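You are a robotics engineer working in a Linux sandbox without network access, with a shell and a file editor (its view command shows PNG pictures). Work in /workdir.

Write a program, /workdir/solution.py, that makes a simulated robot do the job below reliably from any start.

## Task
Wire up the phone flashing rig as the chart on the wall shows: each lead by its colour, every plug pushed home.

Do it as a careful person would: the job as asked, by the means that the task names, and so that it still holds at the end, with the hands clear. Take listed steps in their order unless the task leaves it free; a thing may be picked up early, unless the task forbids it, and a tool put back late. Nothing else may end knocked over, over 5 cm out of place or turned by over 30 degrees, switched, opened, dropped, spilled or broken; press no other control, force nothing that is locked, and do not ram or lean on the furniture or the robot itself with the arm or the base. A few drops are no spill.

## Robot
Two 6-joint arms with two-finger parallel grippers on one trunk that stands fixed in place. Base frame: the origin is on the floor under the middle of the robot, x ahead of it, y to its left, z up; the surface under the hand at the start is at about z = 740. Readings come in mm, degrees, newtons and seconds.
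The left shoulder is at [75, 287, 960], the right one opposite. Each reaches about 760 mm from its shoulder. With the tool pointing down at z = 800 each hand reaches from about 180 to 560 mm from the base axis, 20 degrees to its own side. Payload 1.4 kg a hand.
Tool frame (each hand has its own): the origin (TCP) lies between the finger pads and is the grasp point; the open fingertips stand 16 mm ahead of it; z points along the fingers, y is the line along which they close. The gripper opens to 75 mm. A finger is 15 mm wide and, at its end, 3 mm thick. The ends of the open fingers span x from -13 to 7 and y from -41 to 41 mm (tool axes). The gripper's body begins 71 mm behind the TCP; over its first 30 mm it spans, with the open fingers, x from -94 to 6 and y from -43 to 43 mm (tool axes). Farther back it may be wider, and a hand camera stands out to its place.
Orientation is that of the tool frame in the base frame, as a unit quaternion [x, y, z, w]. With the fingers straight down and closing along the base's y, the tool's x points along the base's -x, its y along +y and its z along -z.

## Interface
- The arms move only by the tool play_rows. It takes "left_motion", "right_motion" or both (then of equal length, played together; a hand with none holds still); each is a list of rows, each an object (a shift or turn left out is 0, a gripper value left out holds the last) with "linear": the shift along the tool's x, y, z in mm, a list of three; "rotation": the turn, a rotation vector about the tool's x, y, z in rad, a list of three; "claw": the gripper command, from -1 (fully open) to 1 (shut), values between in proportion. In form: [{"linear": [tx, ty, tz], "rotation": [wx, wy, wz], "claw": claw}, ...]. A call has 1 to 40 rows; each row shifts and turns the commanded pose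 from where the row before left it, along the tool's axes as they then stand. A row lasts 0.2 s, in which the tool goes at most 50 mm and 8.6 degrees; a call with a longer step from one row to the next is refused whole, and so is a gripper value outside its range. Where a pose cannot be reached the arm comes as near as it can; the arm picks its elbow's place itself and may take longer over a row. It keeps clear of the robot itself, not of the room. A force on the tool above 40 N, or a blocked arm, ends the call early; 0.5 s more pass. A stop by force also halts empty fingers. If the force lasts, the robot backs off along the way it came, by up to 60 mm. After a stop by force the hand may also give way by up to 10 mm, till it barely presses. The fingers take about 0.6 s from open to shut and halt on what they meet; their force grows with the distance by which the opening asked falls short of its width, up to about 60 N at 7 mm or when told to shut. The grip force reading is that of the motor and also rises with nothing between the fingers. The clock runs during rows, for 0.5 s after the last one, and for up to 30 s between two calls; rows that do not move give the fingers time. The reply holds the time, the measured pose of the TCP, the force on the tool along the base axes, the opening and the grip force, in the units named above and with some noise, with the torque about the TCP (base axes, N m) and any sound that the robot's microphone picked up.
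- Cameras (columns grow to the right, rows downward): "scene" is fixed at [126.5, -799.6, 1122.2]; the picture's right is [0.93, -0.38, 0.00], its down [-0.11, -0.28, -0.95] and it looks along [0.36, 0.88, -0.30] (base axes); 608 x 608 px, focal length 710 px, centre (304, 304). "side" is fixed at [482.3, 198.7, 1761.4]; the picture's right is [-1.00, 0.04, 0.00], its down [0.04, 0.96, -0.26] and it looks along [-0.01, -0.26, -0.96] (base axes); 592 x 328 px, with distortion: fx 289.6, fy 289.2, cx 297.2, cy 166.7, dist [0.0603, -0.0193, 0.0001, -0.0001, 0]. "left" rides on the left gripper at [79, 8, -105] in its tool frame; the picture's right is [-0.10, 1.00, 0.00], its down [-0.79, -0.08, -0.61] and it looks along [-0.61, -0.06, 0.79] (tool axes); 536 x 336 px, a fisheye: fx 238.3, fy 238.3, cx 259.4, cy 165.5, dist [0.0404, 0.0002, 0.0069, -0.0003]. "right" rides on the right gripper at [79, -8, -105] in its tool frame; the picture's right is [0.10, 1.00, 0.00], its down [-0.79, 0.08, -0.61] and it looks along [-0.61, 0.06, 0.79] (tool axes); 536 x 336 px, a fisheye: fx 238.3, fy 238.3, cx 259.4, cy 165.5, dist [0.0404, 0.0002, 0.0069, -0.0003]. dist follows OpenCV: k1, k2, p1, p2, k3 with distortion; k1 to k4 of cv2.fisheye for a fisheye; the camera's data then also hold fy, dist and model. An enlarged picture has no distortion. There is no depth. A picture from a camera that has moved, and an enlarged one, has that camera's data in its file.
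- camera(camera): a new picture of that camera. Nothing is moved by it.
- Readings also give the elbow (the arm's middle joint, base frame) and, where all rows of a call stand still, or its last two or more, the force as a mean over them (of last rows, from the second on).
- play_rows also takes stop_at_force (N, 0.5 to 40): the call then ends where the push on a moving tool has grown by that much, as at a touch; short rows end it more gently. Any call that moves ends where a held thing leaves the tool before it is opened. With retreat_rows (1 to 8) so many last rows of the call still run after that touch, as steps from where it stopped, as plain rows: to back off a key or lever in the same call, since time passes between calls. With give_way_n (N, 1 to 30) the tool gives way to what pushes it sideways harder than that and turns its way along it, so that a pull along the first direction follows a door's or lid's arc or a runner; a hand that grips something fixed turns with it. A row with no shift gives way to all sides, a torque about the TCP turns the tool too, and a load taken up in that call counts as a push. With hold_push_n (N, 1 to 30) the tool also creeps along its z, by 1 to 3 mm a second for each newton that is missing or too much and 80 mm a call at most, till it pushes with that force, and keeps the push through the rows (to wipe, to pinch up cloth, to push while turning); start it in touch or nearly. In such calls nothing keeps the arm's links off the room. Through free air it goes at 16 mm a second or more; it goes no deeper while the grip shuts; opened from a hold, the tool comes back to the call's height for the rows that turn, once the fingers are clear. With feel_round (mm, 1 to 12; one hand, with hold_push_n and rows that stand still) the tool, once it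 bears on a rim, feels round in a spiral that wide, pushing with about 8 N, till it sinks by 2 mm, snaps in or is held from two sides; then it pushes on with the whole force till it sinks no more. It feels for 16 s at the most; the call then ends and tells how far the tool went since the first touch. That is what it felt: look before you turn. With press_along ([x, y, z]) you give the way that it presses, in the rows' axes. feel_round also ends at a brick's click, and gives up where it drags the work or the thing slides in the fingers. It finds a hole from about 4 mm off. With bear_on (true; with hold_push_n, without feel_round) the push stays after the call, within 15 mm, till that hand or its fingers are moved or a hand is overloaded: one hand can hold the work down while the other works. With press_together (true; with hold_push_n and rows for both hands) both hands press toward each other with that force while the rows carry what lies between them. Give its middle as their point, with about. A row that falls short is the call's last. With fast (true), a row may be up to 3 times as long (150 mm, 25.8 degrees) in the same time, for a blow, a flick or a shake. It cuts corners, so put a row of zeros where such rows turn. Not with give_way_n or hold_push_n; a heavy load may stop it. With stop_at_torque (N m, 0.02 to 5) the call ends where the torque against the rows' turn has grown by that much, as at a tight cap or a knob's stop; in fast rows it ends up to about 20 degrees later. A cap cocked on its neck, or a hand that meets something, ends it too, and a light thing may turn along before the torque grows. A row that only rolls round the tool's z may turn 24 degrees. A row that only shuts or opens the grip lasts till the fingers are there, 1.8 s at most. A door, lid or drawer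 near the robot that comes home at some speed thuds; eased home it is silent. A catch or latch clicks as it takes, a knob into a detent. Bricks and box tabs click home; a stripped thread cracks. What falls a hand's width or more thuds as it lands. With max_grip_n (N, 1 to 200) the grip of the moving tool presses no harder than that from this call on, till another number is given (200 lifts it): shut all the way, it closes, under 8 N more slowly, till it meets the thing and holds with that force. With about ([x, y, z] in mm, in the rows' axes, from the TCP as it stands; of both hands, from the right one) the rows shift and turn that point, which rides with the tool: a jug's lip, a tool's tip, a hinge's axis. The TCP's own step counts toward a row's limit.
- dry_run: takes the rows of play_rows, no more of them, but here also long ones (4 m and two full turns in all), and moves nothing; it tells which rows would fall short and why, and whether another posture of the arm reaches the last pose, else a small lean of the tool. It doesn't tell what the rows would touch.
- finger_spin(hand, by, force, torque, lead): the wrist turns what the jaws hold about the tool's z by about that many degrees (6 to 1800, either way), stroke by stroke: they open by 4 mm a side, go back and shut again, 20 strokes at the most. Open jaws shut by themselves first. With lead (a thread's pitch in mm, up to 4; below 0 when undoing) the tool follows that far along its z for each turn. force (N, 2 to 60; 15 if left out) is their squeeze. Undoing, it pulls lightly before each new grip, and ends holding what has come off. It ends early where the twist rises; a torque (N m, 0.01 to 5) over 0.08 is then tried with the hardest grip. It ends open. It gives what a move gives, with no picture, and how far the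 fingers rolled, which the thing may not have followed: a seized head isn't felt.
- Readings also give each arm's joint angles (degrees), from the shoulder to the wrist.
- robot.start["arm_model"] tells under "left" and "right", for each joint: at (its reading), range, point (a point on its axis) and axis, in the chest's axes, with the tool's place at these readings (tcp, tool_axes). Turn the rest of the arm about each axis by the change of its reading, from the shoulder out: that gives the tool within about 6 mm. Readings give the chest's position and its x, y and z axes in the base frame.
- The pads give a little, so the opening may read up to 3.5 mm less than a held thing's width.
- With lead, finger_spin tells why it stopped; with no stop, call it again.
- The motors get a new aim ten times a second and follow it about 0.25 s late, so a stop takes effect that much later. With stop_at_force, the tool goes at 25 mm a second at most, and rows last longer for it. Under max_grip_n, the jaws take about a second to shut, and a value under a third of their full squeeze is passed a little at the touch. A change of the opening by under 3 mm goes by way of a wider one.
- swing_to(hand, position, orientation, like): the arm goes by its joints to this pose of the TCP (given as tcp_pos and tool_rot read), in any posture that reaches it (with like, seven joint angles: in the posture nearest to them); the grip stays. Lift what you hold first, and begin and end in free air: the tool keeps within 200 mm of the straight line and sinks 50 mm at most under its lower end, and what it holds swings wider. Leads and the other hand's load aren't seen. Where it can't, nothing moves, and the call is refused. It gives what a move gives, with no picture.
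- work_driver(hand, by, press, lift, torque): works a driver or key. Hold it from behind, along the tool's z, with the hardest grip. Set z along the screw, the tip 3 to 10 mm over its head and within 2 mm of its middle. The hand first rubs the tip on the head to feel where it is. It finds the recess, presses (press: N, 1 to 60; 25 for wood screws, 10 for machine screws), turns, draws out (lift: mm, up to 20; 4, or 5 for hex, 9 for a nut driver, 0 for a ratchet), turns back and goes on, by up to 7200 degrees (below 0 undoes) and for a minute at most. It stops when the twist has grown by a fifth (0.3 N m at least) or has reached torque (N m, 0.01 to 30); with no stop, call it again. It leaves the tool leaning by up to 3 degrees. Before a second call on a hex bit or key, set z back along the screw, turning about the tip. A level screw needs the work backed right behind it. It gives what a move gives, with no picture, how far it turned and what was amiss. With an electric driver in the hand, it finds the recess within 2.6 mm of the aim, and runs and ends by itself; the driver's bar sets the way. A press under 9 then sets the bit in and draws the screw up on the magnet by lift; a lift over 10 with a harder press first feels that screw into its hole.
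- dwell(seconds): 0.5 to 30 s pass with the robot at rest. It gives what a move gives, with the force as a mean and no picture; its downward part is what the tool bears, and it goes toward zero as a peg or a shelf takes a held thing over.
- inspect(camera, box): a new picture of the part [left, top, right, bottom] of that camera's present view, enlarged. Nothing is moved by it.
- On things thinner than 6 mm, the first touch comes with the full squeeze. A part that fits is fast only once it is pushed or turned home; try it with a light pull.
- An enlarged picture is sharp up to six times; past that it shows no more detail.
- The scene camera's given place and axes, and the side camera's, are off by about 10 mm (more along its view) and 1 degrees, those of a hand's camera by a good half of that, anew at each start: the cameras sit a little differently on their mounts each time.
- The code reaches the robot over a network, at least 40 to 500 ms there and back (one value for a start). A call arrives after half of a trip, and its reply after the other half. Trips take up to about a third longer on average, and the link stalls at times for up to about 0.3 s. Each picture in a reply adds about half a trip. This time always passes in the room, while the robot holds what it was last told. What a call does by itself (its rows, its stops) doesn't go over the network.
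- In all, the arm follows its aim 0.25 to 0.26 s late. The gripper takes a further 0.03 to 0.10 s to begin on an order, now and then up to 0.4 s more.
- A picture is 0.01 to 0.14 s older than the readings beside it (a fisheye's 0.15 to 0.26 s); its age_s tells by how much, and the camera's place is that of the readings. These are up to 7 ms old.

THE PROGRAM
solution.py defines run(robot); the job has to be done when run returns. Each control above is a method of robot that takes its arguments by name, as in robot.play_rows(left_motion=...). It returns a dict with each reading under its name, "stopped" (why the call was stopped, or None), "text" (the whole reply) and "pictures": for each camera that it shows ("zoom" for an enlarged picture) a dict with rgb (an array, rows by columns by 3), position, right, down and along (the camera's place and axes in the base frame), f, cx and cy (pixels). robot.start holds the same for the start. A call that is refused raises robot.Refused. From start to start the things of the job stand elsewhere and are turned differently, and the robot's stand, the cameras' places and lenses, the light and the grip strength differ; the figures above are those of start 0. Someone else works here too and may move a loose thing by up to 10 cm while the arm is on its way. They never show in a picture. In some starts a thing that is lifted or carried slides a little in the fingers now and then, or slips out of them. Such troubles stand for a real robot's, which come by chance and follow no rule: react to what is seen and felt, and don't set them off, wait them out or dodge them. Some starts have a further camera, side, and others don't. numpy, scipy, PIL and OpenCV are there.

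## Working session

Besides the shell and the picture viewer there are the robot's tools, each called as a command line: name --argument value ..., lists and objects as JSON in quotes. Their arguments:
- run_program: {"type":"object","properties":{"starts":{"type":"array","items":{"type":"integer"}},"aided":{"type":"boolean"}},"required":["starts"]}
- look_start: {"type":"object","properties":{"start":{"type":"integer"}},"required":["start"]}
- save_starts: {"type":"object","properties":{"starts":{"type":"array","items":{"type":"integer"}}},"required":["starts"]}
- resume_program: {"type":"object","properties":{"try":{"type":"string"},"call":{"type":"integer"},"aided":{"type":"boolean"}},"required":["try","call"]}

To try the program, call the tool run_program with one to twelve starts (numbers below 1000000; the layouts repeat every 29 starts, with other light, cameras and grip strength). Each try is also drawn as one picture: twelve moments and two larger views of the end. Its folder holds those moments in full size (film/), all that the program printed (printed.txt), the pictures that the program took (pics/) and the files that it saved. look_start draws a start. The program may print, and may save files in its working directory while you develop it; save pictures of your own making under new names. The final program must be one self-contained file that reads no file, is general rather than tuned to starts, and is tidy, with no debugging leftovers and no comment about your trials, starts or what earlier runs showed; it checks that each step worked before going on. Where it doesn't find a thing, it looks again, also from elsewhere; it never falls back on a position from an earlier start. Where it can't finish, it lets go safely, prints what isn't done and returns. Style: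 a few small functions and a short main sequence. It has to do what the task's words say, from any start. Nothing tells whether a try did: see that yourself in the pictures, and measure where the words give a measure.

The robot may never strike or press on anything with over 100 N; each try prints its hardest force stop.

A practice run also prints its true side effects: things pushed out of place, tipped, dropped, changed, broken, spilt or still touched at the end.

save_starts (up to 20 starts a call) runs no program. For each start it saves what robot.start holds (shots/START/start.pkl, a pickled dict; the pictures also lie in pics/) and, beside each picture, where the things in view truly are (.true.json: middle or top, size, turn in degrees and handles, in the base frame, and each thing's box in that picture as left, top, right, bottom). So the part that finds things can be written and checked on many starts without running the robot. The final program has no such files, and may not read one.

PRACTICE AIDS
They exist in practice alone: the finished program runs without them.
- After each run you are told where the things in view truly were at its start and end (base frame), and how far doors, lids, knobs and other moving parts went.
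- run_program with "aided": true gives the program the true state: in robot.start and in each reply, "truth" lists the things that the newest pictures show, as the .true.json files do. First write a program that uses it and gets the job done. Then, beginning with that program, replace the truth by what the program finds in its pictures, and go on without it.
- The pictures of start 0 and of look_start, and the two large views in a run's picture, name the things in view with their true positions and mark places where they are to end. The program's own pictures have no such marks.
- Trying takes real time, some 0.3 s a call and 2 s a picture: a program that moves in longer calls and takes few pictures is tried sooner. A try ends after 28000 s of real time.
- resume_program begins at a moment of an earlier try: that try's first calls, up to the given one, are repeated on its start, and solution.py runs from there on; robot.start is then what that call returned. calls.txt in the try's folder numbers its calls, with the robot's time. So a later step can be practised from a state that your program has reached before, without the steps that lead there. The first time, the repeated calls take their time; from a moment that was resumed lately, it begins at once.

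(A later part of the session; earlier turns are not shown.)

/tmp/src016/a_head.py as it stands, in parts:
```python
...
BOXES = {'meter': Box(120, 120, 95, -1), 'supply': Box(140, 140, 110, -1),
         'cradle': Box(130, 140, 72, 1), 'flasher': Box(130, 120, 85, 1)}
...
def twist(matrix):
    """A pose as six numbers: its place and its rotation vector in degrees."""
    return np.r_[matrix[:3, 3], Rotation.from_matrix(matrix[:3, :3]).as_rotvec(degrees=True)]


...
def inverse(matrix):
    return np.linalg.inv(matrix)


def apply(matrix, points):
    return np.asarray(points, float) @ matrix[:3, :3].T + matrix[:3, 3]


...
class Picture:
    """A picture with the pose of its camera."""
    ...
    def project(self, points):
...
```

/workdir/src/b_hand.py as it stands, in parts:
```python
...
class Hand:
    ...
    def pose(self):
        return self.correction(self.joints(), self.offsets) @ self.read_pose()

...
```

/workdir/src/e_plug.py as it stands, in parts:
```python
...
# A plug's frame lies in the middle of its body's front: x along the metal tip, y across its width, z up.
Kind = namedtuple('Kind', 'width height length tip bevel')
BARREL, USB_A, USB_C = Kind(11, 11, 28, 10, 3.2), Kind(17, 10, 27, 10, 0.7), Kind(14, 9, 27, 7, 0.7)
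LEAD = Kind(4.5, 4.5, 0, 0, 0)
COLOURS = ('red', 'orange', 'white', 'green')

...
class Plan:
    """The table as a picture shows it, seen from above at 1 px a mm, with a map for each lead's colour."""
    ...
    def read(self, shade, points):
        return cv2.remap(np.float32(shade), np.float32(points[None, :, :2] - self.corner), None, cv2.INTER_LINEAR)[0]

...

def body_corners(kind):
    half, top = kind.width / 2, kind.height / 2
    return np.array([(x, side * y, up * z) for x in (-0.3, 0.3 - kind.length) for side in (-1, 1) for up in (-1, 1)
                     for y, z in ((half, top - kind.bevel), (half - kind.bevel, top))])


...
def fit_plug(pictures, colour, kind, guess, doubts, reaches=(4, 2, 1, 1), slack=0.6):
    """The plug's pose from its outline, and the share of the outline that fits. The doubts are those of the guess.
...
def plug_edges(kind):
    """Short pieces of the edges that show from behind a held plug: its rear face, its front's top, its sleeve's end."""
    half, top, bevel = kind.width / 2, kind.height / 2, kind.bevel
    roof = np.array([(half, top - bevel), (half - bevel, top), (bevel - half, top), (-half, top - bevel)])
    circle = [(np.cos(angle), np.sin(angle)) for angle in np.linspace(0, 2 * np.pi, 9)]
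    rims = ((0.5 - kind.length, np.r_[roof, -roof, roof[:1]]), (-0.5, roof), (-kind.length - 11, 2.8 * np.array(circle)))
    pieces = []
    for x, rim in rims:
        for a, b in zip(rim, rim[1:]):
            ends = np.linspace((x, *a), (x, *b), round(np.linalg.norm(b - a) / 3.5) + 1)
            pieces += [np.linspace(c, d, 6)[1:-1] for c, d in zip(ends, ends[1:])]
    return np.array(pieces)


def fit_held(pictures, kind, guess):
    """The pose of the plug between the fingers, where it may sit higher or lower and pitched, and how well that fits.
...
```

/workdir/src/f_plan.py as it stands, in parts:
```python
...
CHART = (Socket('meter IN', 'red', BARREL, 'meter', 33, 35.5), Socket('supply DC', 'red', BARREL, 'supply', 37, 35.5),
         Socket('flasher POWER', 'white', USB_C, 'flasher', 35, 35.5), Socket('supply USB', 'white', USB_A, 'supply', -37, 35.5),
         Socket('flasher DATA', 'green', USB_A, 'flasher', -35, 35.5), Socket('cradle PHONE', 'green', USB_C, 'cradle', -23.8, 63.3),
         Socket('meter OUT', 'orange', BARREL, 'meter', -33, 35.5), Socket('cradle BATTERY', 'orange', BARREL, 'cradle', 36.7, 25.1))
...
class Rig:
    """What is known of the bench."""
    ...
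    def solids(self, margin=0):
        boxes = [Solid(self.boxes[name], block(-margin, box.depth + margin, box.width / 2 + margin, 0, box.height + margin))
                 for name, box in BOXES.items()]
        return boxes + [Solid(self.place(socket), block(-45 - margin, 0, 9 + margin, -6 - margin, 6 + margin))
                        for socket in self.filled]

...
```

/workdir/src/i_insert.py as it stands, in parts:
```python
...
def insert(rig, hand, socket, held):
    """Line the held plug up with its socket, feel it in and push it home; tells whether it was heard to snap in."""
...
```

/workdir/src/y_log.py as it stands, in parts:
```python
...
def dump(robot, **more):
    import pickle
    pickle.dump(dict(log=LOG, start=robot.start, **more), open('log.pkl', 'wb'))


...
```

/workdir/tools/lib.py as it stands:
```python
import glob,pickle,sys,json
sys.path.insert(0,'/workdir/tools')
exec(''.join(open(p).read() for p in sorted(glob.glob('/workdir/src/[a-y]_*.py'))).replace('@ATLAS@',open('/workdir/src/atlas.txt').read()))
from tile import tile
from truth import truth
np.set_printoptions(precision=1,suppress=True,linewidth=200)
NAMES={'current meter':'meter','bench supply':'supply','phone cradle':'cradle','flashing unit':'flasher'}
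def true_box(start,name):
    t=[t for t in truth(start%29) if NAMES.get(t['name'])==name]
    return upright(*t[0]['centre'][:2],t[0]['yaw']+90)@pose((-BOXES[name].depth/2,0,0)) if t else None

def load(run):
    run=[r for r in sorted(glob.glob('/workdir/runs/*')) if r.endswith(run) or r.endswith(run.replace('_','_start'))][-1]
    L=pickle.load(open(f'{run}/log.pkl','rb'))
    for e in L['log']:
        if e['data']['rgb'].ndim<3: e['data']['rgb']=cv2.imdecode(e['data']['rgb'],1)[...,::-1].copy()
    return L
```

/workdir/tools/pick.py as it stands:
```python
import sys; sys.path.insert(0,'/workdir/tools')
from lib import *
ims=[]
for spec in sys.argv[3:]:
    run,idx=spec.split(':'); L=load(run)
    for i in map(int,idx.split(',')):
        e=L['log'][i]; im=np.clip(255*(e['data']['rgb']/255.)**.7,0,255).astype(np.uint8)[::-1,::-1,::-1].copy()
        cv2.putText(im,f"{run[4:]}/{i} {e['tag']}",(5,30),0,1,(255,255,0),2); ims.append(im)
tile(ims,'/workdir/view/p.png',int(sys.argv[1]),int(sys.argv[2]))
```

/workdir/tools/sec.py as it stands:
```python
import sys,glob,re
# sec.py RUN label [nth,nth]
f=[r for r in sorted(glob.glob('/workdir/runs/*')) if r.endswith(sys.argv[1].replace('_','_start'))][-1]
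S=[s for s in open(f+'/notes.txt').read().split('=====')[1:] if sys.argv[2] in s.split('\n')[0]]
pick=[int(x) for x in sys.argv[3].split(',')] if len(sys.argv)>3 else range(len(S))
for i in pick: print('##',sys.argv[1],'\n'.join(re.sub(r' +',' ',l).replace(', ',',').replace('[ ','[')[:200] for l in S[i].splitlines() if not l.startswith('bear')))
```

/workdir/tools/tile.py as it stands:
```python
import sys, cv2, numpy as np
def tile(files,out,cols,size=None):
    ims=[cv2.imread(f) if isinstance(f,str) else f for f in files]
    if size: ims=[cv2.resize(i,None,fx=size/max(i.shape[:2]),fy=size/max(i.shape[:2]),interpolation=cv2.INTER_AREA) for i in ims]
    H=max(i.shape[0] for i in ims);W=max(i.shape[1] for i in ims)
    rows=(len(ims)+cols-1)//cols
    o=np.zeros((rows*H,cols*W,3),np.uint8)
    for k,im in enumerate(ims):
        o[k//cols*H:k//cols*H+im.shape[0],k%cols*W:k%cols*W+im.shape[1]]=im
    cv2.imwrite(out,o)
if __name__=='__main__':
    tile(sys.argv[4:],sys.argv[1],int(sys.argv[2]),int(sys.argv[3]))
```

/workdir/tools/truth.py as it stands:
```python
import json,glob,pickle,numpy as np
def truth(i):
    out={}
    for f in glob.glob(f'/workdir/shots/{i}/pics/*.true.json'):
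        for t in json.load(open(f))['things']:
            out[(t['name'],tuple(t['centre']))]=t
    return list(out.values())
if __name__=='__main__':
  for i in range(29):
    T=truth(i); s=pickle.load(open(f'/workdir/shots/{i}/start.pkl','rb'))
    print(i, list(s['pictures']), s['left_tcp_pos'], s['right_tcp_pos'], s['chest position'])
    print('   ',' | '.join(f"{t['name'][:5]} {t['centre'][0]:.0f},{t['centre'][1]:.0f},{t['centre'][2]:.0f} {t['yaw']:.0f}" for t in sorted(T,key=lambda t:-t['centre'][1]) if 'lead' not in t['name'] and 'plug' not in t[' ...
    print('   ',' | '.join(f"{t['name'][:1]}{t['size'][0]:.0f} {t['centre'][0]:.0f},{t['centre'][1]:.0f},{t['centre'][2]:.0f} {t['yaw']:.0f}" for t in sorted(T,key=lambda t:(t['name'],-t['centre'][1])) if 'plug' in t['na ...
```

View /workdir/view/p.png

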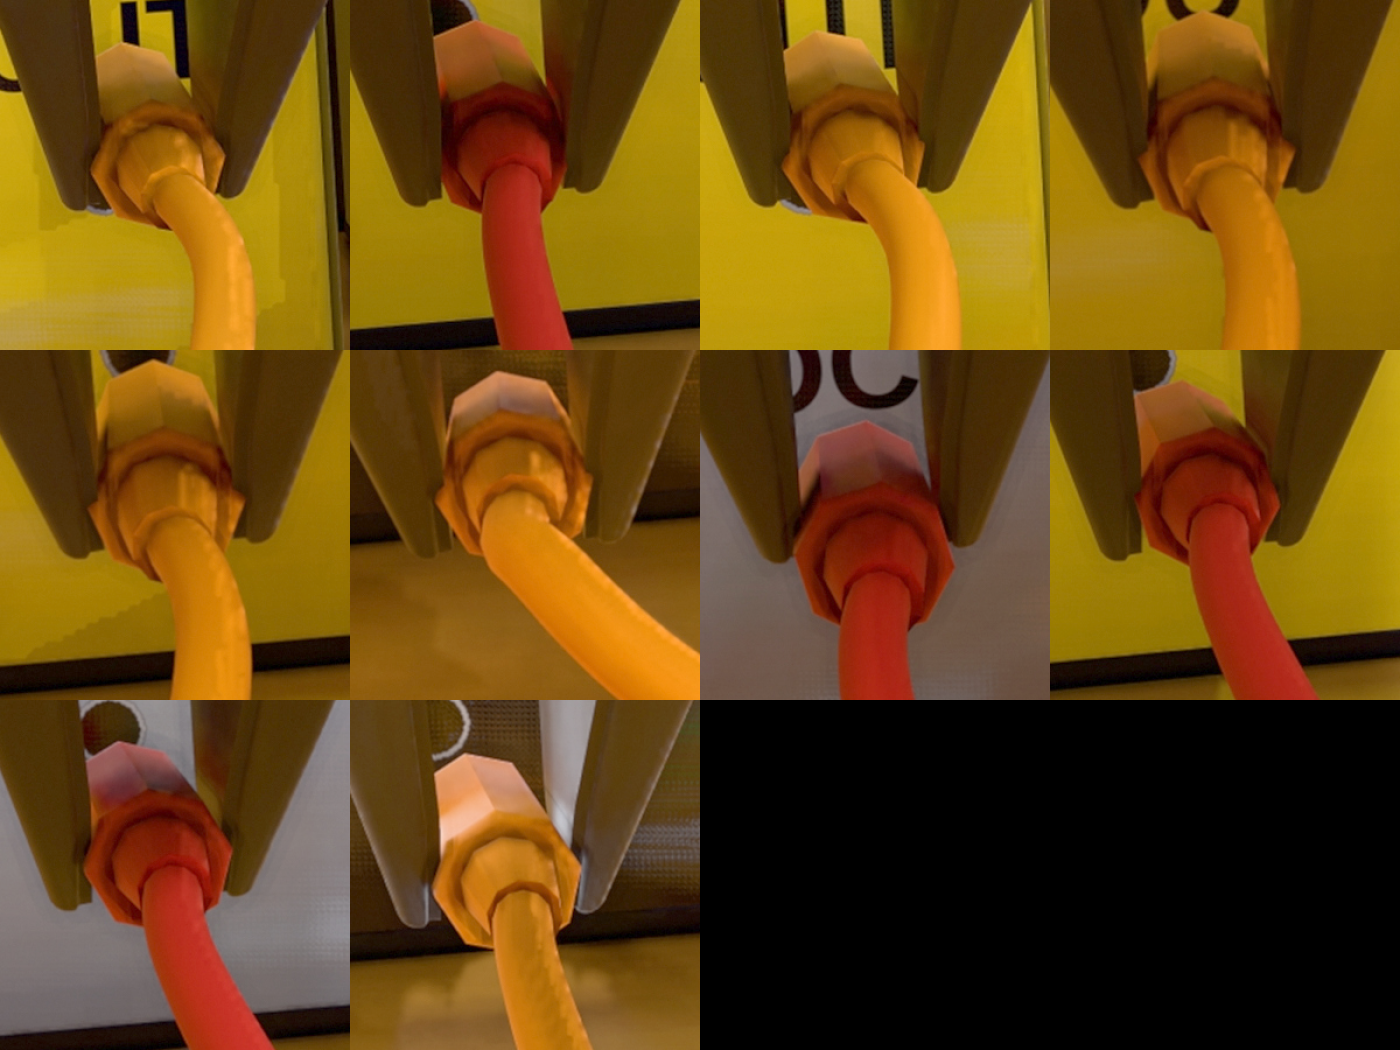

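```bash
cd /workdir && cp -r src /tmp/src021 && python3 - <<'EOF'
import re
p='/workdir/src/e_plug.py'; s=open(p).read()
s=s.replace("""Kind = namedtuple('Kind', 'width height length tip bevel')
BARREL, USB_A, USB_C = Kind(11, 11, 28, 10, 3.2), Kind(17, 10, 27, 10, 0.7), Kind(14, 9, 27, 7, 0.7)
LEAD = Kind(4.5, 4.5, 0, 0, 0)
""","""Kind = namedtuple('Kind', 'width height length tip')
BARREL, USB_A, USB_C, LEAD = Kind(11, 11, 28, 10), Kind(17, 10, 27, 10), Kind(14, 9, 27, 7), Kind(4.5, 4.5, 0, 0)
OCTAGON = np.array([(np.cos(angle), np.sin(angle)) for angle in np.linspace(0, 2 * np.pi, 9)])
RADIUS = [5.8]
""")
s=s.replace('''def body_corners(kind):
    half, top = kind.width / 2, kind.height / 2
    return np.array([(x, side * y, up * z) for x in (-0.3, 0.3 - kind.length) for side in (-1, 1) for up in (-1, 1)
                     for y, z in ((half, top - kind.bevel), (half - kind.bevel, top))])
''','''def section(kind):
    """The closed outline of a body's cross-section, the top first."""
    half, top = kind.width / 2, kind.height / 2
    roof = np.array([(half, top - 0.7), (half - 0.7, top), (0.7 - half, top), (-half, top - 0.7)])
    return RADIUS[0] * OCTAGON if kind == BARREL else np.r_[roof, -roof, roof[:1]]


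def body_corners(kind):
    return np.array([(x, y, z) for x in (-0.3, 0.3 - kind.length) for y, z in section(kind)[1:]])
''')
s=s.replace('''    half, top, bevel = kind.width / 2, kind.height / 2, kind.bevel
    roof = np.array([(half, top - bevel), (half - bevel, top), (bevel - half, top), (-half, top - bevel)])
    circle = [(np.cos(angle), np.sin(angle)) for angle in np.linspace(0, 2 * np.pi, 9)]
    rims = ((0.5 - kind.length, np.r_[roof, -roof, roof[:1]]), (-0.5, roof), (-kind.length - 11, 2.8 * np.array(circle)))
    pieces = []
    for x, rim in rims:
''','''    pieces = []
    for x, rim in ((0.5 - kind.length, section(kind)), (-0.5, section(kind)[1:4]), (-kind.length - 11, 2.8 * OCTAGON)):
''')
open(p,'w').write(s)
EOF
cat > /tmp/rad.py <<'EOF'
import sys; sys.path.insert(0,'/workdir/tools')
from lib import *
S=pickle.load(open('/tmp/seats.pkl','rb'))
H=[]
for n in (0,4,12,15,19,25):
    L=load(f'021_{n}')['log']
    H+=[(e,f) for e,f in zip(L,L[1:]) if e['tag']=='held' and f['tag']=='held' and e['more'][0][0]==11][:4]
pickle.dump(H,open('/tmp/heldb.pkl','wb'))
for R in (5.5,5.7,5.9,6.1):
    RADIUS[0]=R; sh=[]
    for n,i,e in S[::2]:
        so=[s for s in CHART if s.label==e['more'][0]][0]
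        if so.label in('supply DC','cradle BATTERY'):
            sh.append(fit_plug([Picture(e['data'],inverse(e['more'][1])@e['pose'])],so.colour,so.kind,np.eye(4),(12,3,1,40,2,20),(5,3,2,1),.05)[1])
    sc=[]
    for e,f in H[::2]:
        P=[Picture(g['data'],inverse(g['true'])@g['pose']) for g in (e,f)]
        seen,score=fit_held(P,BARREL,e['more'][1]); sc.append((score,*twist(inverse(e['more'][1])@seen@pose((10,0,0)))[[1,2,4]]))
    print(R,np.mean(sh).round(3),np.round(np.mean(sc,0),3).tolist(),np.round(np.std(sc,0),2).tolist())
EOF
python3 /tmp/rad.py; grep -h "^\[.*held \[" runs/021_start{0,4,12,15,19,25}/notes.txt | head -30 | sed 's/.*held \[/[/; s/  */ /g' | tr '\n' ';'
```

```text
5.5 0.869 [0.708, 0.036, 2.698, -1.409] [0.06, 0.26, 1.46, 1.35]
5.7 0.89 [0.718, 0.127, 2.365, -0.955] [0.06, 0.27, 1.63, 1.57]
5.9 0.895 [0.683, 0.191, 2.114, -0.227] [0.07, 0.3, 1.63, 2.03]
6.1 0.87 [0.653, 0.073, 2.14, -0.136] [0.06, 0.49, 1.24, 1.81]
[-0. 0.5 2. 0. 1. 0. ] 0.73;[-0. 0.2 1.5 0. -0.5 0. ] 0.83;[-0. -0.5 2.3 0. -0.5 0. ] 0.84;[-0. 0.5 1.9 0. -1.5 0. ] 0.79;[-0. -0.1 4.3 0. -3. 0. ] 0.84;[-0. 0.2 -1.8 0. 0.5 0. ] 0.81;[-0. -0.5 1. 0. 0.5 0. ] 0.65;[-0. 0.2 2. 0. 0. 0. ] 0.71;[-0. -0.1 -2.2 0. 2.5 0. ] 0.75;[-0. -0.5 1.1 0. -0.5 0. ] 0.79;[-0. -0.1 -2.2 0. 2. 0. ] 0.85;[-0. 0.2 2.9 0. 0. 0. ] 0.87;[-0. -0.1 0.1 0. 0. 0. ] 0.87;[-0. -0.1 2.4 0. -1. 0. ] 0.82;[-0. -0.5 1.2 0. 1.5 0. ] 0.69;[-0. 0.2 2.8 0. -1. 0. ] 0.62;[-0. 0.2 1.2 0. -1. 0. ] 0.75;[-0. -0.5 0.3 0. 1.5 0. ] 0.81;[-0. -0.1 -1.3 0. -0.5 0. ] 0.79;[-0. -0.2 0.9 0. -1. 0. ] 0.78;[-0. 0.1 2.1 0. 0.5 0. ] 0.81;[-0. 0.5 2.1 0. -0.5 0. ] 0.65;[-0. 0.2 1. 0. -1. 0. ] 0.79;[-0.1 0.2 3.3 0. -3.5 0. ] 0.62;[-0. -0.1 1.3 0. -0.5 0. ] 0.76;[-0. -0.2 2.7 0. -0.5 0. ] 0.84;[-0. 0.5 2.2 0. 0. 0. ] 0.85;[-0.1 -0.2 5.8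 0. -5. 0. ] 0.84;[-0. 0.5 1.1 0. -0.5 0. ] 0.86;[-0. -0.2 2.4 0. -1. 0. ] 0.62;
```

```bash
cd /workdir && sed -i 's/^RADIUS = \[5.8\]\n//; /^RADIUS = /d; s/RADIUS\[0\] \* OCTAGON/5.75 * OCTAGON/' src/e_plug.py && for a in "7 DATA 0" "7 USB 0" "25 PHONE 0" "6 OUT 1" "4 DATA 0" "6 PHONE 1" "25 BATTERY 0"; do set -- $a; python3 tools/sec.py 021_$1 $2 $3 | grep -E "^##|held|near|felt|after|fit |down|panel" | cut -c1-170; done
```

```text
## 021_7  flasher DATA t=670.1 real=1714 cpu=94
[101 high] [102 low] found [-2.5 -0.9 0.8] guess [326. -374. 743.3] fit [325.8 -371. 745.1 -0. -0.3 -88.8] 0.77
down [0.3 -0.4 0.4 0. -0.1 -0.2] [-0.9,0.7,5.1]
[103 down] gap 15.9 [-1.2,-0.4,2.8]
[104 above] panel [3.7 3.8 -1.4 -0.1 -0.1 0.1] (149,162,185)
[106 held] [107 held] held [-0. -0.2 2.1 0. -0.5 0. ] 0.85
panel [-2.2 -1.4 2.1 0.1 -0.1 0.3] (76,79,185)
panel [-0.4 -0.6 -0.3 -0.1 -0. -0.3] (84,86,185)
[cp444] near [-11.6 -0.7 1.7 -0.1 -2.5 -0. ] [-1.5,0.0,0.2] [-0.01,-0.03,0.01] 15.9
felt [-11.3,1.7,1.4] None ['ch: [6.0,-2.5,0.2]']
after [-8.8 -3. -19. -1.5 16.1 0.1] [-1.1,0.4,0.0] [-0.01,0.02,-0.02] 15.9
[110 failed] [111 held] [112 held] held [-0. 0.2 -0.3 0. -0.5 0. ] 0.84
panel [2.2 -3. 0.4 0. 0.4 1.7] (65,71,185)
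panel [-0.5 0.3 -0.3 0.1 -0.4 -0.4] (85,89,185)
[cp463] near [-11. -0.1 2.5 0. -2.5 -0. ] [-1.3,-0.3,1.8] [0.01,-0.04,0.03] 15.9
felt [-11.5,2.6,1.1] None ['h: [4.0,-0.3,-0.6]']
after [-14.1 1.3 -22.9 0.4 17.1 0.2] [-2.3,-0.6,-0.4] [0.01,-0.04,0.02] 15.9
## 021_7  supply USB t=537.8 real=1388 cpu=88
[83 high] [84 low] found [24.6 2.2 0.4] guess [485.9 31.6 748.3] fit [484.5 32.3 745.8 1.2 0.9 62.2] 0.33
down [1.5 -1.3 3.2 0.1 -0.4 -0.1] [0.6,0.3,1.1]
[85 down] gap 16.0 [0.0,0.5,0.3]
[86 above] panel [1.1 1.6 -1.7 0.3 -0.6 -0.8] (77,87,108)
[88 held] [89 held] held [-0.1 -0.2 0.6 0. -3.5 0. ] 0.64
panel [-1.2 -3. 2.1 0.1 -0.2 -0.2] (37,43,108)
panel [-0.2 -0.4 -0.4 -0. -0. 0. ] (41,43,108)
[cp370] near [-11.3 -0.2 0.8 0.2 -2.3 0.2] [-1.2,-0.1,-0.2] [0.05,-0.02,0.0] 15.8
felt [-10.2,-3.3,2.3] None ['uch: [5.6,0.6,1.1]']
after [11.9 -0.8 -2.7 -2.9 3. 0.3] [0.8,0.2,0.0] [0.17,-0.36,0.18] 15.8
[92 failed] [93 held] [94 held] held [-0. 0.2 -1. 0. -2.5 0. ] 0.61
panel [0.2 -1.1 -0.1 0. 0.4 0.2] (37,42,108)
panel [-0. 1.3 0.2 -0. -0.3 0.2] (45,48,108)
[cp391] near [-10.4 -0.4 2. 0.2 -2.7 -0.2] [-0.3,0.0,0.5] [0.04,-0.05,-0.01] 15.8
felt [1.7,0.4,-0.5] None it sank and bears again,or is held fro ['uch: [3.2,0.8,1.7]']
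after [13.4 -6.7 -3.4 -2.1 4.1 0.1] [-0.6,0.0,0.4] [0.17,-0.26,0.11] 15.8
panel None 0
## 021_25  cradle PHONE t=611.4 real=1539 cpu=94
[106 high] [107 low] found [7.2 0.6 -0. ] guess [302.3 68.9 748. ] fit [301.8 69.4 747.3 1.6 -0.4 79.2] 0.76
down [-2.9 -2.2 0.6 0.3 -0.8 0. ] [-3.4,-4.2,6.2]
[108 down] gap 12.2 [-1.4,-2.4,4.2]
[109 above] panel [-0.9 1. -0.1 -0.3 0.5 0. ] (60,62,74)
[111 held] [112 held] held [-0. 0.2 -2.8 0. -0.5 0. ] 0.83
panel [-0. -2.1 2.4 0.2 -0.4 -0.1] (50,50,74)
panel [-0.7 0.4 -0.5 -0. 0. 0.1] (62,62,74)
[cp457] near [-7.5 0.9 1.7 -0.1 -2.4 0.2] [-2.5,-1.4,-1.5] [0.07,-0.06,0.01] 12.2
felt [-11.9,-0.9,-0.1] None ['h: [4.7,-0.2,-0.4]']
after [-9. -5.7 -17.8 -5.8 17. 4. ] [-1.3,-0.6,0.8] [0.06,0.0,0.02] 12.2
[115 failed] [116 held] [117 held] held [-0. 0.2 -0.2 0. 0. 0. ] 0.86
panel [-0.7 1.8 0.9 -0. 0. 0. ] (54,54,74)
panel [0.3 -1.1 -0.9 0. 0. 0.1] (62,62,74)
[cp476] near [-8.7 0.6 2.3 0. -2.6 0.1] [-1.0,-0.2,0.3] [0.0,0.02,-0.04] 12.2
felt [-12.4,-3.5,0.7] None ['ch: [4.4,0.0,-1.3]']
after [-7.2 -6.9 -17.8 -5.5 15.8 3.2] [0.5,0.8,1.5] [0.02,0.01,-0.01] 12.2
## 021_6  meter OUT t=910.8 real=2153 cpu=106
[128 high] [129 low] found [1. 0.4 0.2] guess [496. 161.9 746.3] fit [495.9 161. 746.8 1.1 0.7 96.4] 0.87
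down [1.3 0.4 0.1 0.2 0.1 0.3] [-0.3,-1.5,2.8]
[130 down] gap 8.9 [-1.6,0.9,3.5]
[131 above] panel [2.4 0.6 -2.2 -0.2 0.2 -0.3] (76,77,92)
[133 held] [134 held] held [-0. -0.5 2.1 0. -1. 0. ] 0.54
panel [-0.9 -1.4 3. 0.1 -0.5 0. ] (41,42,92)
panel [-0.4 0.3 -0.2 0. -0. -0.1] (42,43,92)
[cp579] near [-14.4 0.2 -0.2 0.4 -1.7 -0.1] [-3.4,-0.1,0.8] [-0.01,-0.05,0.0] 8.9
felt [-14.6,2.0,3.8] None ['uch: [1.0,3.0,2.5]']
after [-23. 4.5 -6.8 4.1 16.5 -1.4] [-0.8,0.0,0.1] [0.02,0.03,0.02] 9.0
[137 failed] [138 held] [139 held] held [-0.2 0.2 1.5 0. -7.5 0. ] 0.59
## 021_4  flasher DATA t=423.1 real=1084 cpu=83
[79 high] [80 low] found [0.3 0.7 -0.3] guess [420. -386.6 745.2] fit [419.1 -384. 745.7 -0.4 -0.2 -98.8] 0.83
down [0.9 -0.1 0.6 0. 0.2 0. ] [0.2,0.4,2.8]
[81 down] gap 16.0 [-1.9,0.4,1.9]
[82 above] panel [1.2 0.7 -2.4 -0.2 0.2 -0.1] (139,145,185)
[84 held] [85 held] held [-0. 0.2 2.9 0. 0. 0. ] 0.87
panel [-1. 0.8 3.1 0.1 -0.2 0.3] (97,107,185)
panel [-0.4 -0.1 -0.4 0. -0.2 -0.2] (95,97,185)
[cp290] near [-12.9 -1.3 -1.8 -0.2 -2.2 -0.2] [-0.2,0.7,1.1] [-0.04,0.04,-0.06] 15.9
felt [-12.0,0.0,2.0] None ['ch: [9.3,-2.5,0.7]']
after [-15. -2. -23. -1.5 17.3 0.3] [-1.8,-0.3,2.3] [0.02,0.03,-0.01] 15.9
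[88 failed] [89 held] [90 held] held [-0. -0.1 0.1 0. 0. 0. ] 0.87
panel [4.3 -3.3 0.3 0. 0.3 3.1] (87,100,185)
panel [-0.1 -0.9 -0.5 -0. -0.2 -0.3] (93,94,185)
[cp309] near [-12.7 0.3 0.7 0.1 -2.3 -0. ] [-0.7,0.3,1.2] [0.0,0.06,0.03] 15.9
felt [0.3,0.6,-1.3] snap it sank and bears again,or is held fro ['uch: [6.4,0.1,1.5]']
after [-4. 0.4 1.2 -0.1 0.3 0.1] [0.3,0.6,-1.3] [-0.04,0.06,-0.02] 15.9
panel [-0.3 0.2 0.2 -0. -0. -0.1] (91,93,185)
## 021_6  cradle PHONE t=722.2 real=1772 cpu=95
down [-2.8 0.9 -1.5 -0.3 -0.9 0.5] [-2.6,-3.5,10.1]
[104 down] gap 12.3 [-1.4,-2.3,6.9]
[107 high] [108 low] found [-1.5 1. 0.5] guess [385. -22.1 743.6] fit [385.3 -24.2 744.8 -0.5 0.9 90.1] 0.76
down [-0.1 0. -0. -0. 0.2 -0.1] [-1.5,-1.3,3.9]
[109 down] gap 12.3 [-0.5,-1.2,3.7]
[110 above] panel [-1.5 1.2 -0.7 -0.3 0.7 -0.1] (60,63,74)
[112 held] [113 held] held [-0. 0.2 2.1 0. 0.5 0. ] 0.84
panel [-0.2 -1.5 2.7 0.4 -0.8 0.2] (54,54,74)
panel [-0.8 -1.1 -0.3 -0.1 0.1 0. ] (60,60,74)
[cp485] near [-8.6 -3.2 1. 0.1 -2.4 -0.2] [-0.2,-0.8,1.4] [-0.02,0.0,-0.02] 12.2
felt [-13.1,-1.5,1.9] None ['ch: [3.9,1.1,-4.3]']
after [-18.4 -7.4 -28.9 -4.1 18.3 0.4] [-1.8,-0.8,-0.5] [0.01,-0.03,0.04] 12.2
[116 failed] [117 held] [118 held] held [-0. -0.1 0.1 0. 1. 0. ] 0.85
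panel [0.8 0.9 0.5 0.1 -0.1 -0.1] (57,57,74)
panel [-0.3 -0.3 -0.5 -0. 0.1 0.1] (59,59,74)
[cp503] near [-8. -0.4 3. 0. -2.8 -0.1] [-1.4,-0.9,0.7] [0.02,-0.01,0.02] 12.2
felt [0.7,0.0,-0.3] snap it sank and bears again,or is held fro ['ch: [5.9,-0.8,1.4]']
after [-0.2 -0.6 0.3 -1.5 2.3 0.7] [0.7,0.0,-0.3] [-0.04,0.04,-0.01] 12.2
panel [0. -0.8 -0.1 -0.1 0. -0. ] (60,60,74)
## 021_25  cradle BATTERY t=940.1 real=2340 cpu=112
[153 high] [154 low] found [10.7 -5. 0.9] guess [380.9 -77.3 749. ] fit [381.6 -75.7 748.8 -0.2 1. -49.6] 0.73
down [1. -0.2 -0.2 0.2 0.1 0. ] [-3.2,3.5,4.6]
[155 down] gap 9.7 [-2.0,1.5,1.6]
[156 above] panel [0.3 -0.5 -0.7 -0.8 1.1 0.1] (40,41,74)
[158 held] [159 held] held [-0. -0.1 1.4 0. -0.5 0. ] 0.81
panel [-2. -1.4 3.7 0. -0.2 0.6] (28,28,74)
panel [0.3 1.1 -0.4 0.1 0.1 -0.6] (37,37,74)
[cp662] near [-11.6 -0.2 1. 0.1 -2.7 -0. ] [-1.9,0.6,0.7] [0.03,0.01,-0.01] 9.7
felt [-13.9,5.1,2.1] None ['uch: [3.2,0.1,0.2]']
after [-7.5 2.8 -10.2 4.7 11.2 -4.8] [-2.6,0.9,1.5] [0.04,-0.02,0.03] 9.7
[162 failed] [163 held] [164 held] held [-0. 0.2 -0. 0. -1. 0. ] 0.79
panel [1.5 0.4 0.1 0.1 -0.3 0.1] (30,30,74)
panel [-0.8 -0.4 -0. -0.1 -0. -0.2] (38,38,74)
[cp681] near [-10.6 -1.5 3.3 -0.1 -2.6 -0. ] [0.0,-0.5,1.1] [0.04,0.02,0.06] 9.7
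felt [0.5,-1.4,-1.1] snap it sank and bears again,or is held from ['uch: [7.4,0.5,2.3]']
after [0.1 2.2 0.7 3.9 3.1 -2.8] [0.5,-1.4,-1.1] [0.02,0.0,-0.02] 9.7
panel [1.2 1.7 0.5 -0.1 -0.3 0.3] (33,34,74)
```

```bash
cd /workdir && cat > tools/held.py <<'EOF'
import sys; sys.path.insert(0,'/workdir/tools')
from lib import *
# held.py cols size RUN:i,j  (i = first of a pair of held pictures)
ims=[]
for spec in sys.argv[3:]:
    run,idx=spec.split(':'); L=load(run)['log']
    for i in map(int,idx.split(',')):
        e,f=L[i],L[i+1]; kind=Kind(*e['more'][0][:4]); kind={11:BARREL,17:USB_A,14:USB_C}[kind.width]
        P=[Picture(g['data'],inverse(g['true'])@g['pose']) for g in (e,f)]
        seen,score=fit_held(P,kind,e['more'][1]); print(run,i,twist(inverse(e['more'][1])@seen),round(score,2))
        for p in P:
            im=np.clip(255*(p.rgb/255.)**.7,0,255).astype(np.uint8)[...,::-1].copy()
            for q in p.project(apply(seen,plug_edges(kind))).reshape(-1,2)[::2]: cv2.circle(im,tuple(np.int32(q)),1,(255,0,255),-1)
            ims.append(im[::-1,::-1][60:460,60:460].copy())
tile(ims,'/workdir/view/h.png',int(sys.argv[1]),int(sys.argv[2]))
EOF
python3 tools/held.py 4 400 021_7:106,111 021_25:111,116 021_7:88 021_6:133; python3 tools/pick.py 4 400 021_7:82,83,84,85 021_7:109,110 021_25:114,115
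```

```text
021_7 106 [-0.  -0.2  2.1  0.  -0.5  0. ] 0.85
021_7 111 [-0.   0.2 -0.2  0.  -0.5  0. ] 0.85
021_25 111 [-0.   0.2 -2.8  0.  -0.5  0. ] 0.83
021_25 116 [-0.   0.2 -0.2  0.   0.   0. ] 0.86
021_7 88 [-0.1 -0.2  0.6  0.  -3.5  0. ] 0.63
021_6 133 [-0.  -0.2 -0.1  0.   2.   0. ] 0.65
```

View /workdir/view/h.png

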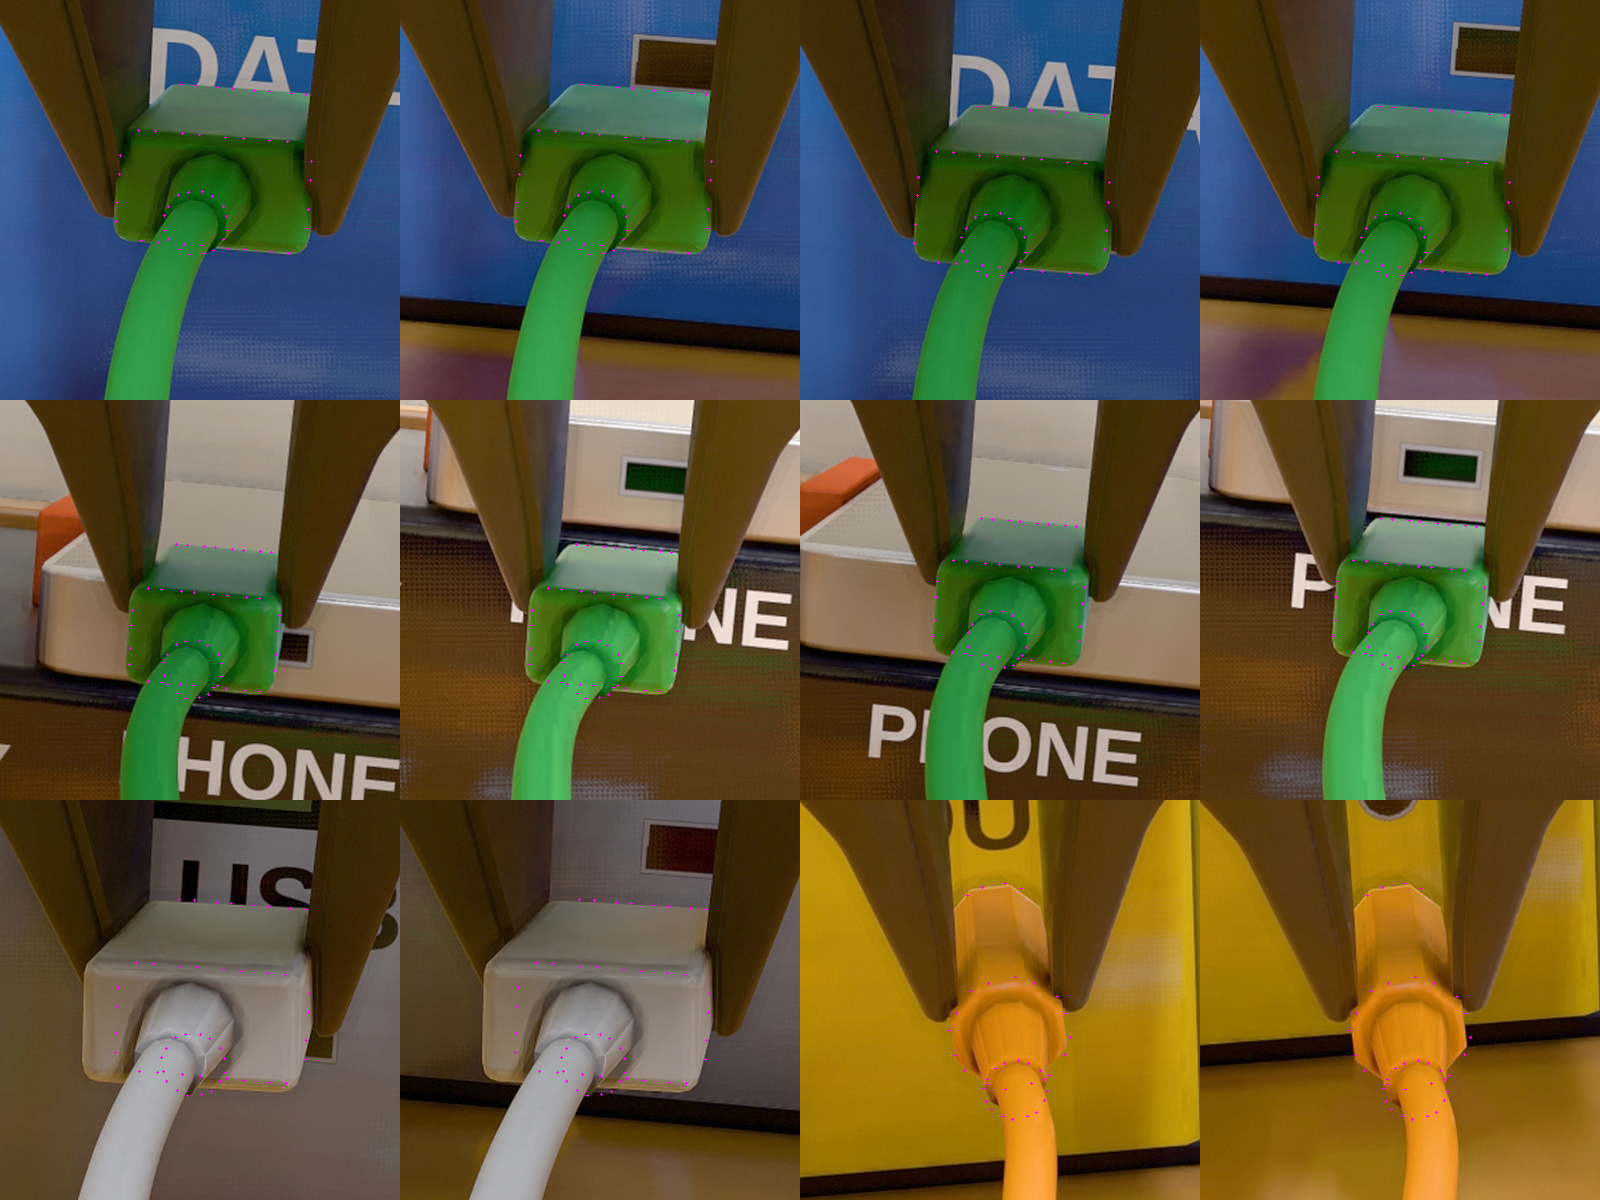

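View /workdir/view/p.png

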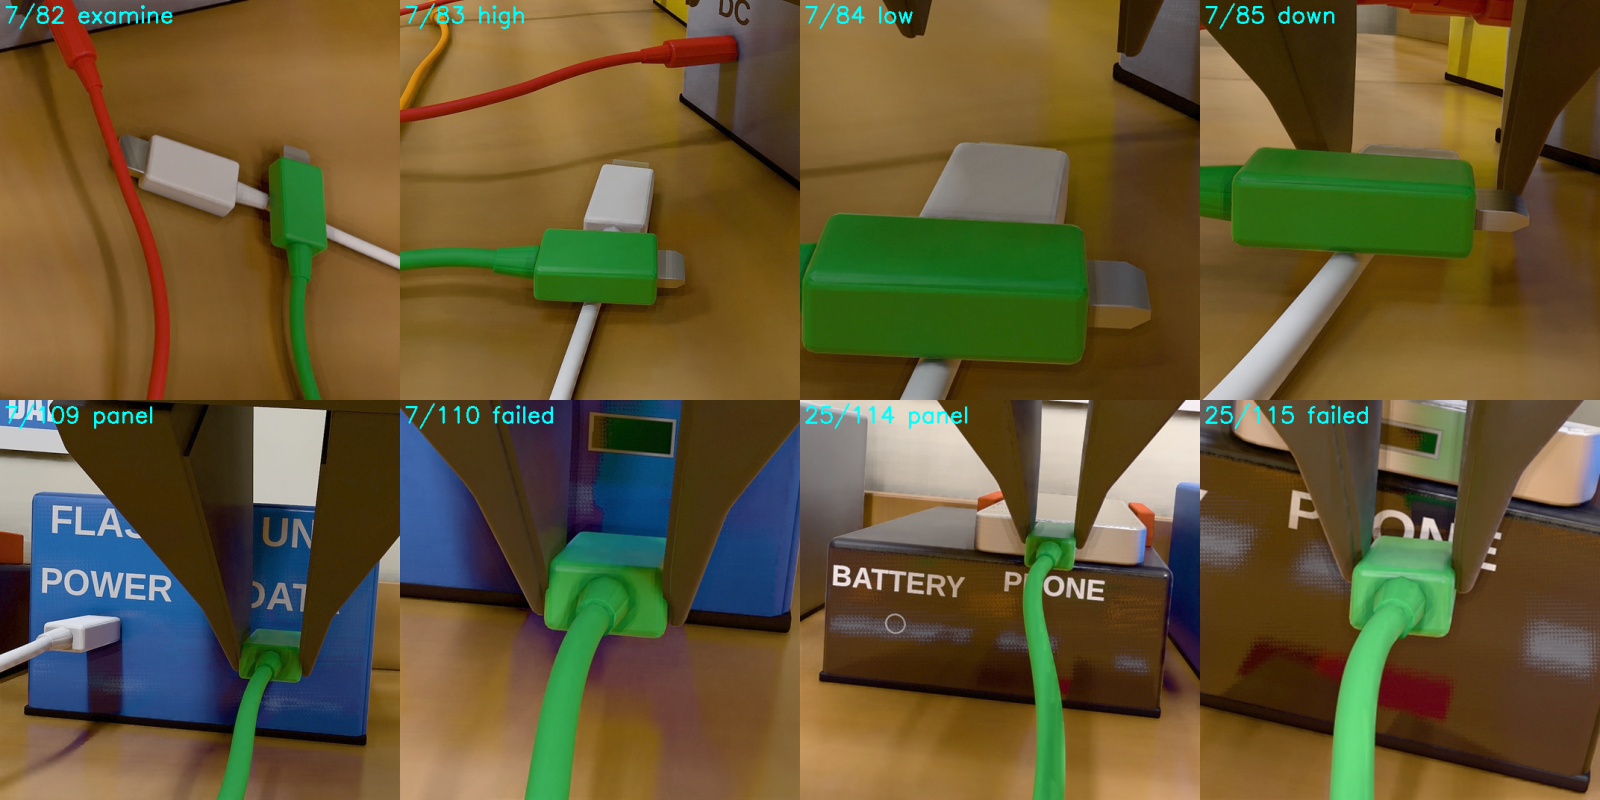

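```bash
cd /workdir && cat > tools/aim.py <<'EOF'
import re,glob,sys,numpy as np
from collections import defaultdict
R=defaultdict(list)
for f in sum((glob.glob(f'/workdir/runs/{a}_*/notes.txt') for a in sys.argv[1:]),[]):
    for s in open(f).read().split('=====')[1:]:
        for k in re.finditer(r'near \[([^\]]*)\].*\nfelt \[[^\]]*\] (\S+) (.*)',s):
            v=[float(x) for x in k[1].split()]
            R[s.split()[1]].append((v[1],v[2],'s' if k[2]=='snap' else 'k' if 'sank' in k[3] else 'F'))
for k,v in R.items():
    print(k.ljust(8),' '.join(f'{y:.1f},{z:.1f}{"" if r=="s" else "*"+r}' for y,z,r in sorted(v)))
EOF
python3 tools/aim.py 021
```

```text
IN       -0.4,0.2 -0.4,0.4 -0.3,0.3 -0.2,0.0 -0.1,1.3 0.0,-0.3 0.0,0.7 0.1,-1.0 0.3,-0.1 0.4,0.5 1.4,-3.0
DC       -1.4,1.6 -1.1,2.4 -0.3,0.2 0.0,0.2 -0.0,0.4 0.3,0.3 0.4,0.6 0.5,0.4 0.6,1.8 0.9,1.1 1.3,1.6 2.0,0.7
POWER    -1.0,-1.4 -0.9,0.4 -0.5,-0.1 -0.5,0.9 -0.2,-0.7 -0.2,0.2 -0.2,0.3 -0.2,0.6 -0.1,0.1 0.4,-1.7 0.5,0.1
USB      -0.8,0.2 -0.6,1.5 -0.4,2.0*k -0.3,0.3 -0.2,0.8*F -0.1,0.1 -0.1,0.3*k -0.1,0.5 0.4,-0.0 0.5,0.5 0.5,0.9 1.4,2.3*k
DATA     -1.9,0.9 -1.3,-1.8*F -0.9,0.4 -0.7,1.7*F -0.5,-0.8 -0.3,0.4 -0.1,-0.6 -0.1,0.6 -0.1,2.5*F 0.1,-0.2 0.1,1.4 0.1,1.4 0.2,1.0 0.3,0.7 0.5,0.2
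PHONE    -3.2,1.0*F -1.3,1.1 -0.9,1.2 -0.4,3.0 -0.3,-0.5 -0.2,0.9 0.1,0.2 0.2,0.5 0.3,-0.3 0.4,0.2 0.5,-0.1 0.5,0.3 0.6,2.3*F 0.9,1.7*F
OUT      -0.0,0.6 -0.0,1.2 0.2,-0.2*F 0.2,1.1*k 0.3,-0.9 0.5,-0.5 0.6,-0.5 0.6,1.3 0.7,0.8 0.8,0.3
BATTERY  -1.5,3.3 -0.7,-0.3 -0.7,1.2 -0.5,1.5 -0.4,0.9 -0.2,1.0*F 0.5,0.1 0.7,1.0 0.8,2.5*F 1.3,1.7
```

```bash
cd /workdir && python3 tools/sec.py 021_26 PHONE 0,1 | cut -c1-150 | grep -v "examine right \[\]"; python3 tools/pick.py 4 400 021_26:112,113,114,115,116,117,118,119,120,121,122,124
```

```text
## 021_26  cradle PHONE t=608.0 real=1442 cpu=91
[cp364] [96 examine] examine left [(0.85,14)] [384. 147.8 743.2 -0.2 -0.5 76.1]
way ('right',(45,0,0,0)) clutter 61
[97 high] [98 low] found [11.1 -2.2 1.3] guess [387.4 152.1 747.8] fit [388.2 151.9 747.8 -0.3 0.4 76.2] 0.83
down [0. -0.7 0.9 -0.1 -0.3 0. ] [-1.6,-2.1,2.8]
[99 down] gap 12.9 [3.4,0.1,3.9]
STOP 385 stopped in row 1 (right hand): the force on the tool changed by as much as was asked; the commanded pose now l
tow [388.8 122.5 759.7] [386.7 125.2 818.5] [0.2,2.4,8.9]
STOP 386 stopped in row 1 (right hand): the force on the tool changed by as much as was asked; the commanded pose now l
tow [391.5 121.2 759.3] [386.7 125.2 818.5] [0.0,0.5,0.3]
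STOP 388 stopped in row 1 (right hand): the force on the tool changed by as much as was asked; the commanded pose now l
tow [388.4 116.6 817.8] [382.5 60.6 890. ] [-2.0,-0.5,0.3]
STOP 389 stopped in row 1 (right hand): the force on the tool changed by as much as was asked; the commanded pose now l
tow [391.8 109.8 817. ] [382.5 60.6 890. ] [-1.8,-0.3,-0.5]
STOP 390 stopped in row 1 (right hand): the force on the tool changed by as much as was asked; the commanded pose now l
tow [393.1 106.2 818.4] [382.5 60.6 890. ] [-1.2,-1.4,-0.1]
trouble in insert the lead is caught 12.6 [-1.2,-1.4,-0.1]
[100 trouble] HEARD 392 thud
STOP 393 stopped in row 1 (right hand): the held thing left the tool; the commanded pose is now the measured one
TROUBLE the right hand was stopped: stopped in row 1 (right hand): the held thing left the tool; the commanded pose is now the measured one
## 021_26  cradle PHONE t=657.5 real=1558 cpu=92
[cp397] [102 examine] examine left [(0.63,14)] [414.7 113.5 743.8 -0.7 0.1 42.8]
way ('right',(45,0,0,0)) clutter 91
relay right 14 [0. 0. 0. 0. 0. 0.] Grasp(tilt=45,skew=0,lean=0,flipped=0) to [434.7 93.5 743.8 0. 0. 42.7]
down [-3.5 0.3 -0.3 -0. -0.7 0.1] [-1.9,-2.2,4.3]
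[103 down] gap 12.2 [-2.1,-1.2,3.8]
TROUBLE its plug was not found
```

View /workdir/view/p.png

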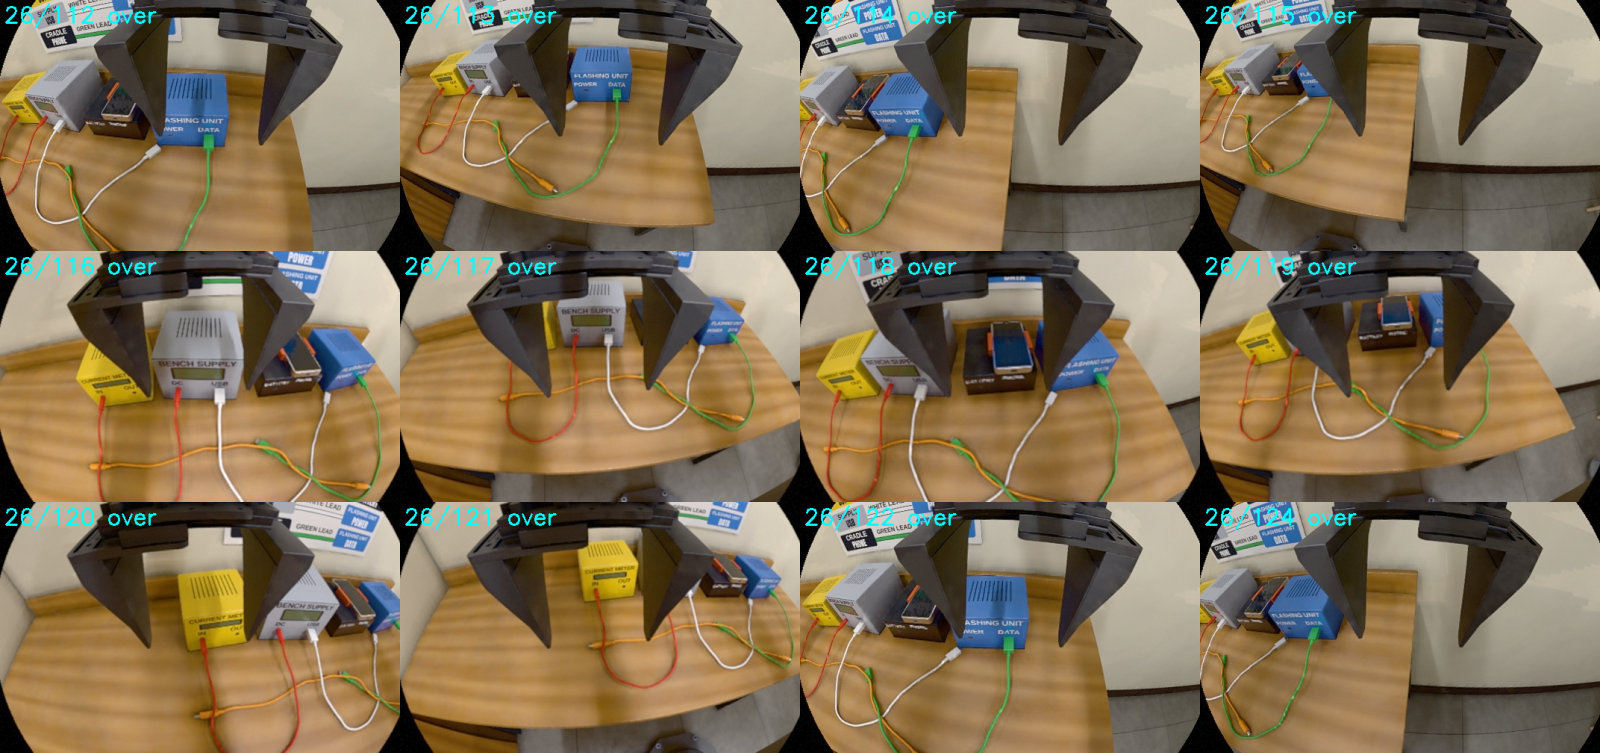

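```bash
cd /workdir && python3 tools/sec.py 021_26 OUT 0 | cut -c1-150; cat > /tmp/o26.py <<'EOF'
import sys; sys.path.insert(0,'/workdir/tools')
from lib import *
L=load('021_26')['log']; ims=[]
boxes={k:true_box(26,k) for k in BOXES}; rig=Rig(None,boxes)
for i,e in enumerate(L):
    if e['tag']=='over' and 124<i<136:
        print(i,e['side'],e['true'][:2,3],{c:[tuple(np.round(p[:2,3])) for p in v] for c,v in e['more'][0].items() if v})
        p=Picture(e['data'],e['pose']); plan=Plan(p,rig.solids(6),(400,p.pose[1,3]),(220,220))
        if len(ims)<8 and e['true'][1,3]>150: ims+= [plan.rgb[...,::-1].copy(),cv2.cvtColor(np.uint8(255*plan.maps['orange']),cv2.COLOR_GRAY2BGR)]
tile(ims,'/workdir/view/p.png',4,440)
EOF
python3 /tmp/o26.py | sed 's/np.float64//g'
```

```text
## 021_26  meter OUT t=793.7 real=1810 cpu=103
[cp485] TROUBLE its plug was not found
125 right [ 302.  -382.2] {}
126 left [428.8 380.2] {}
127 left [302.1 380.8] {}
128 left [426.9 188.6] {}
129 left [300.6 189.1] {}
130 left [416.2  21.1] {'white': [((511.0), (-92.0))]}
131 left [298.6  -2.3] {'orange': [((304.0), (-100.0))], 'white': [((511.0), (-90.0)), ((486.0), (185.0))]}
132 right [ 431.5 -192.3] {'white': [((515.0), (-90.0))]}
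133 right [ 299.  -189.4] {'orange': [((271.0), (-370.0)), ((307.0), (-90.0))]}
134 right [ 428.4 -377.1] {}
135 right [ 301.7 -381.1] {}
```

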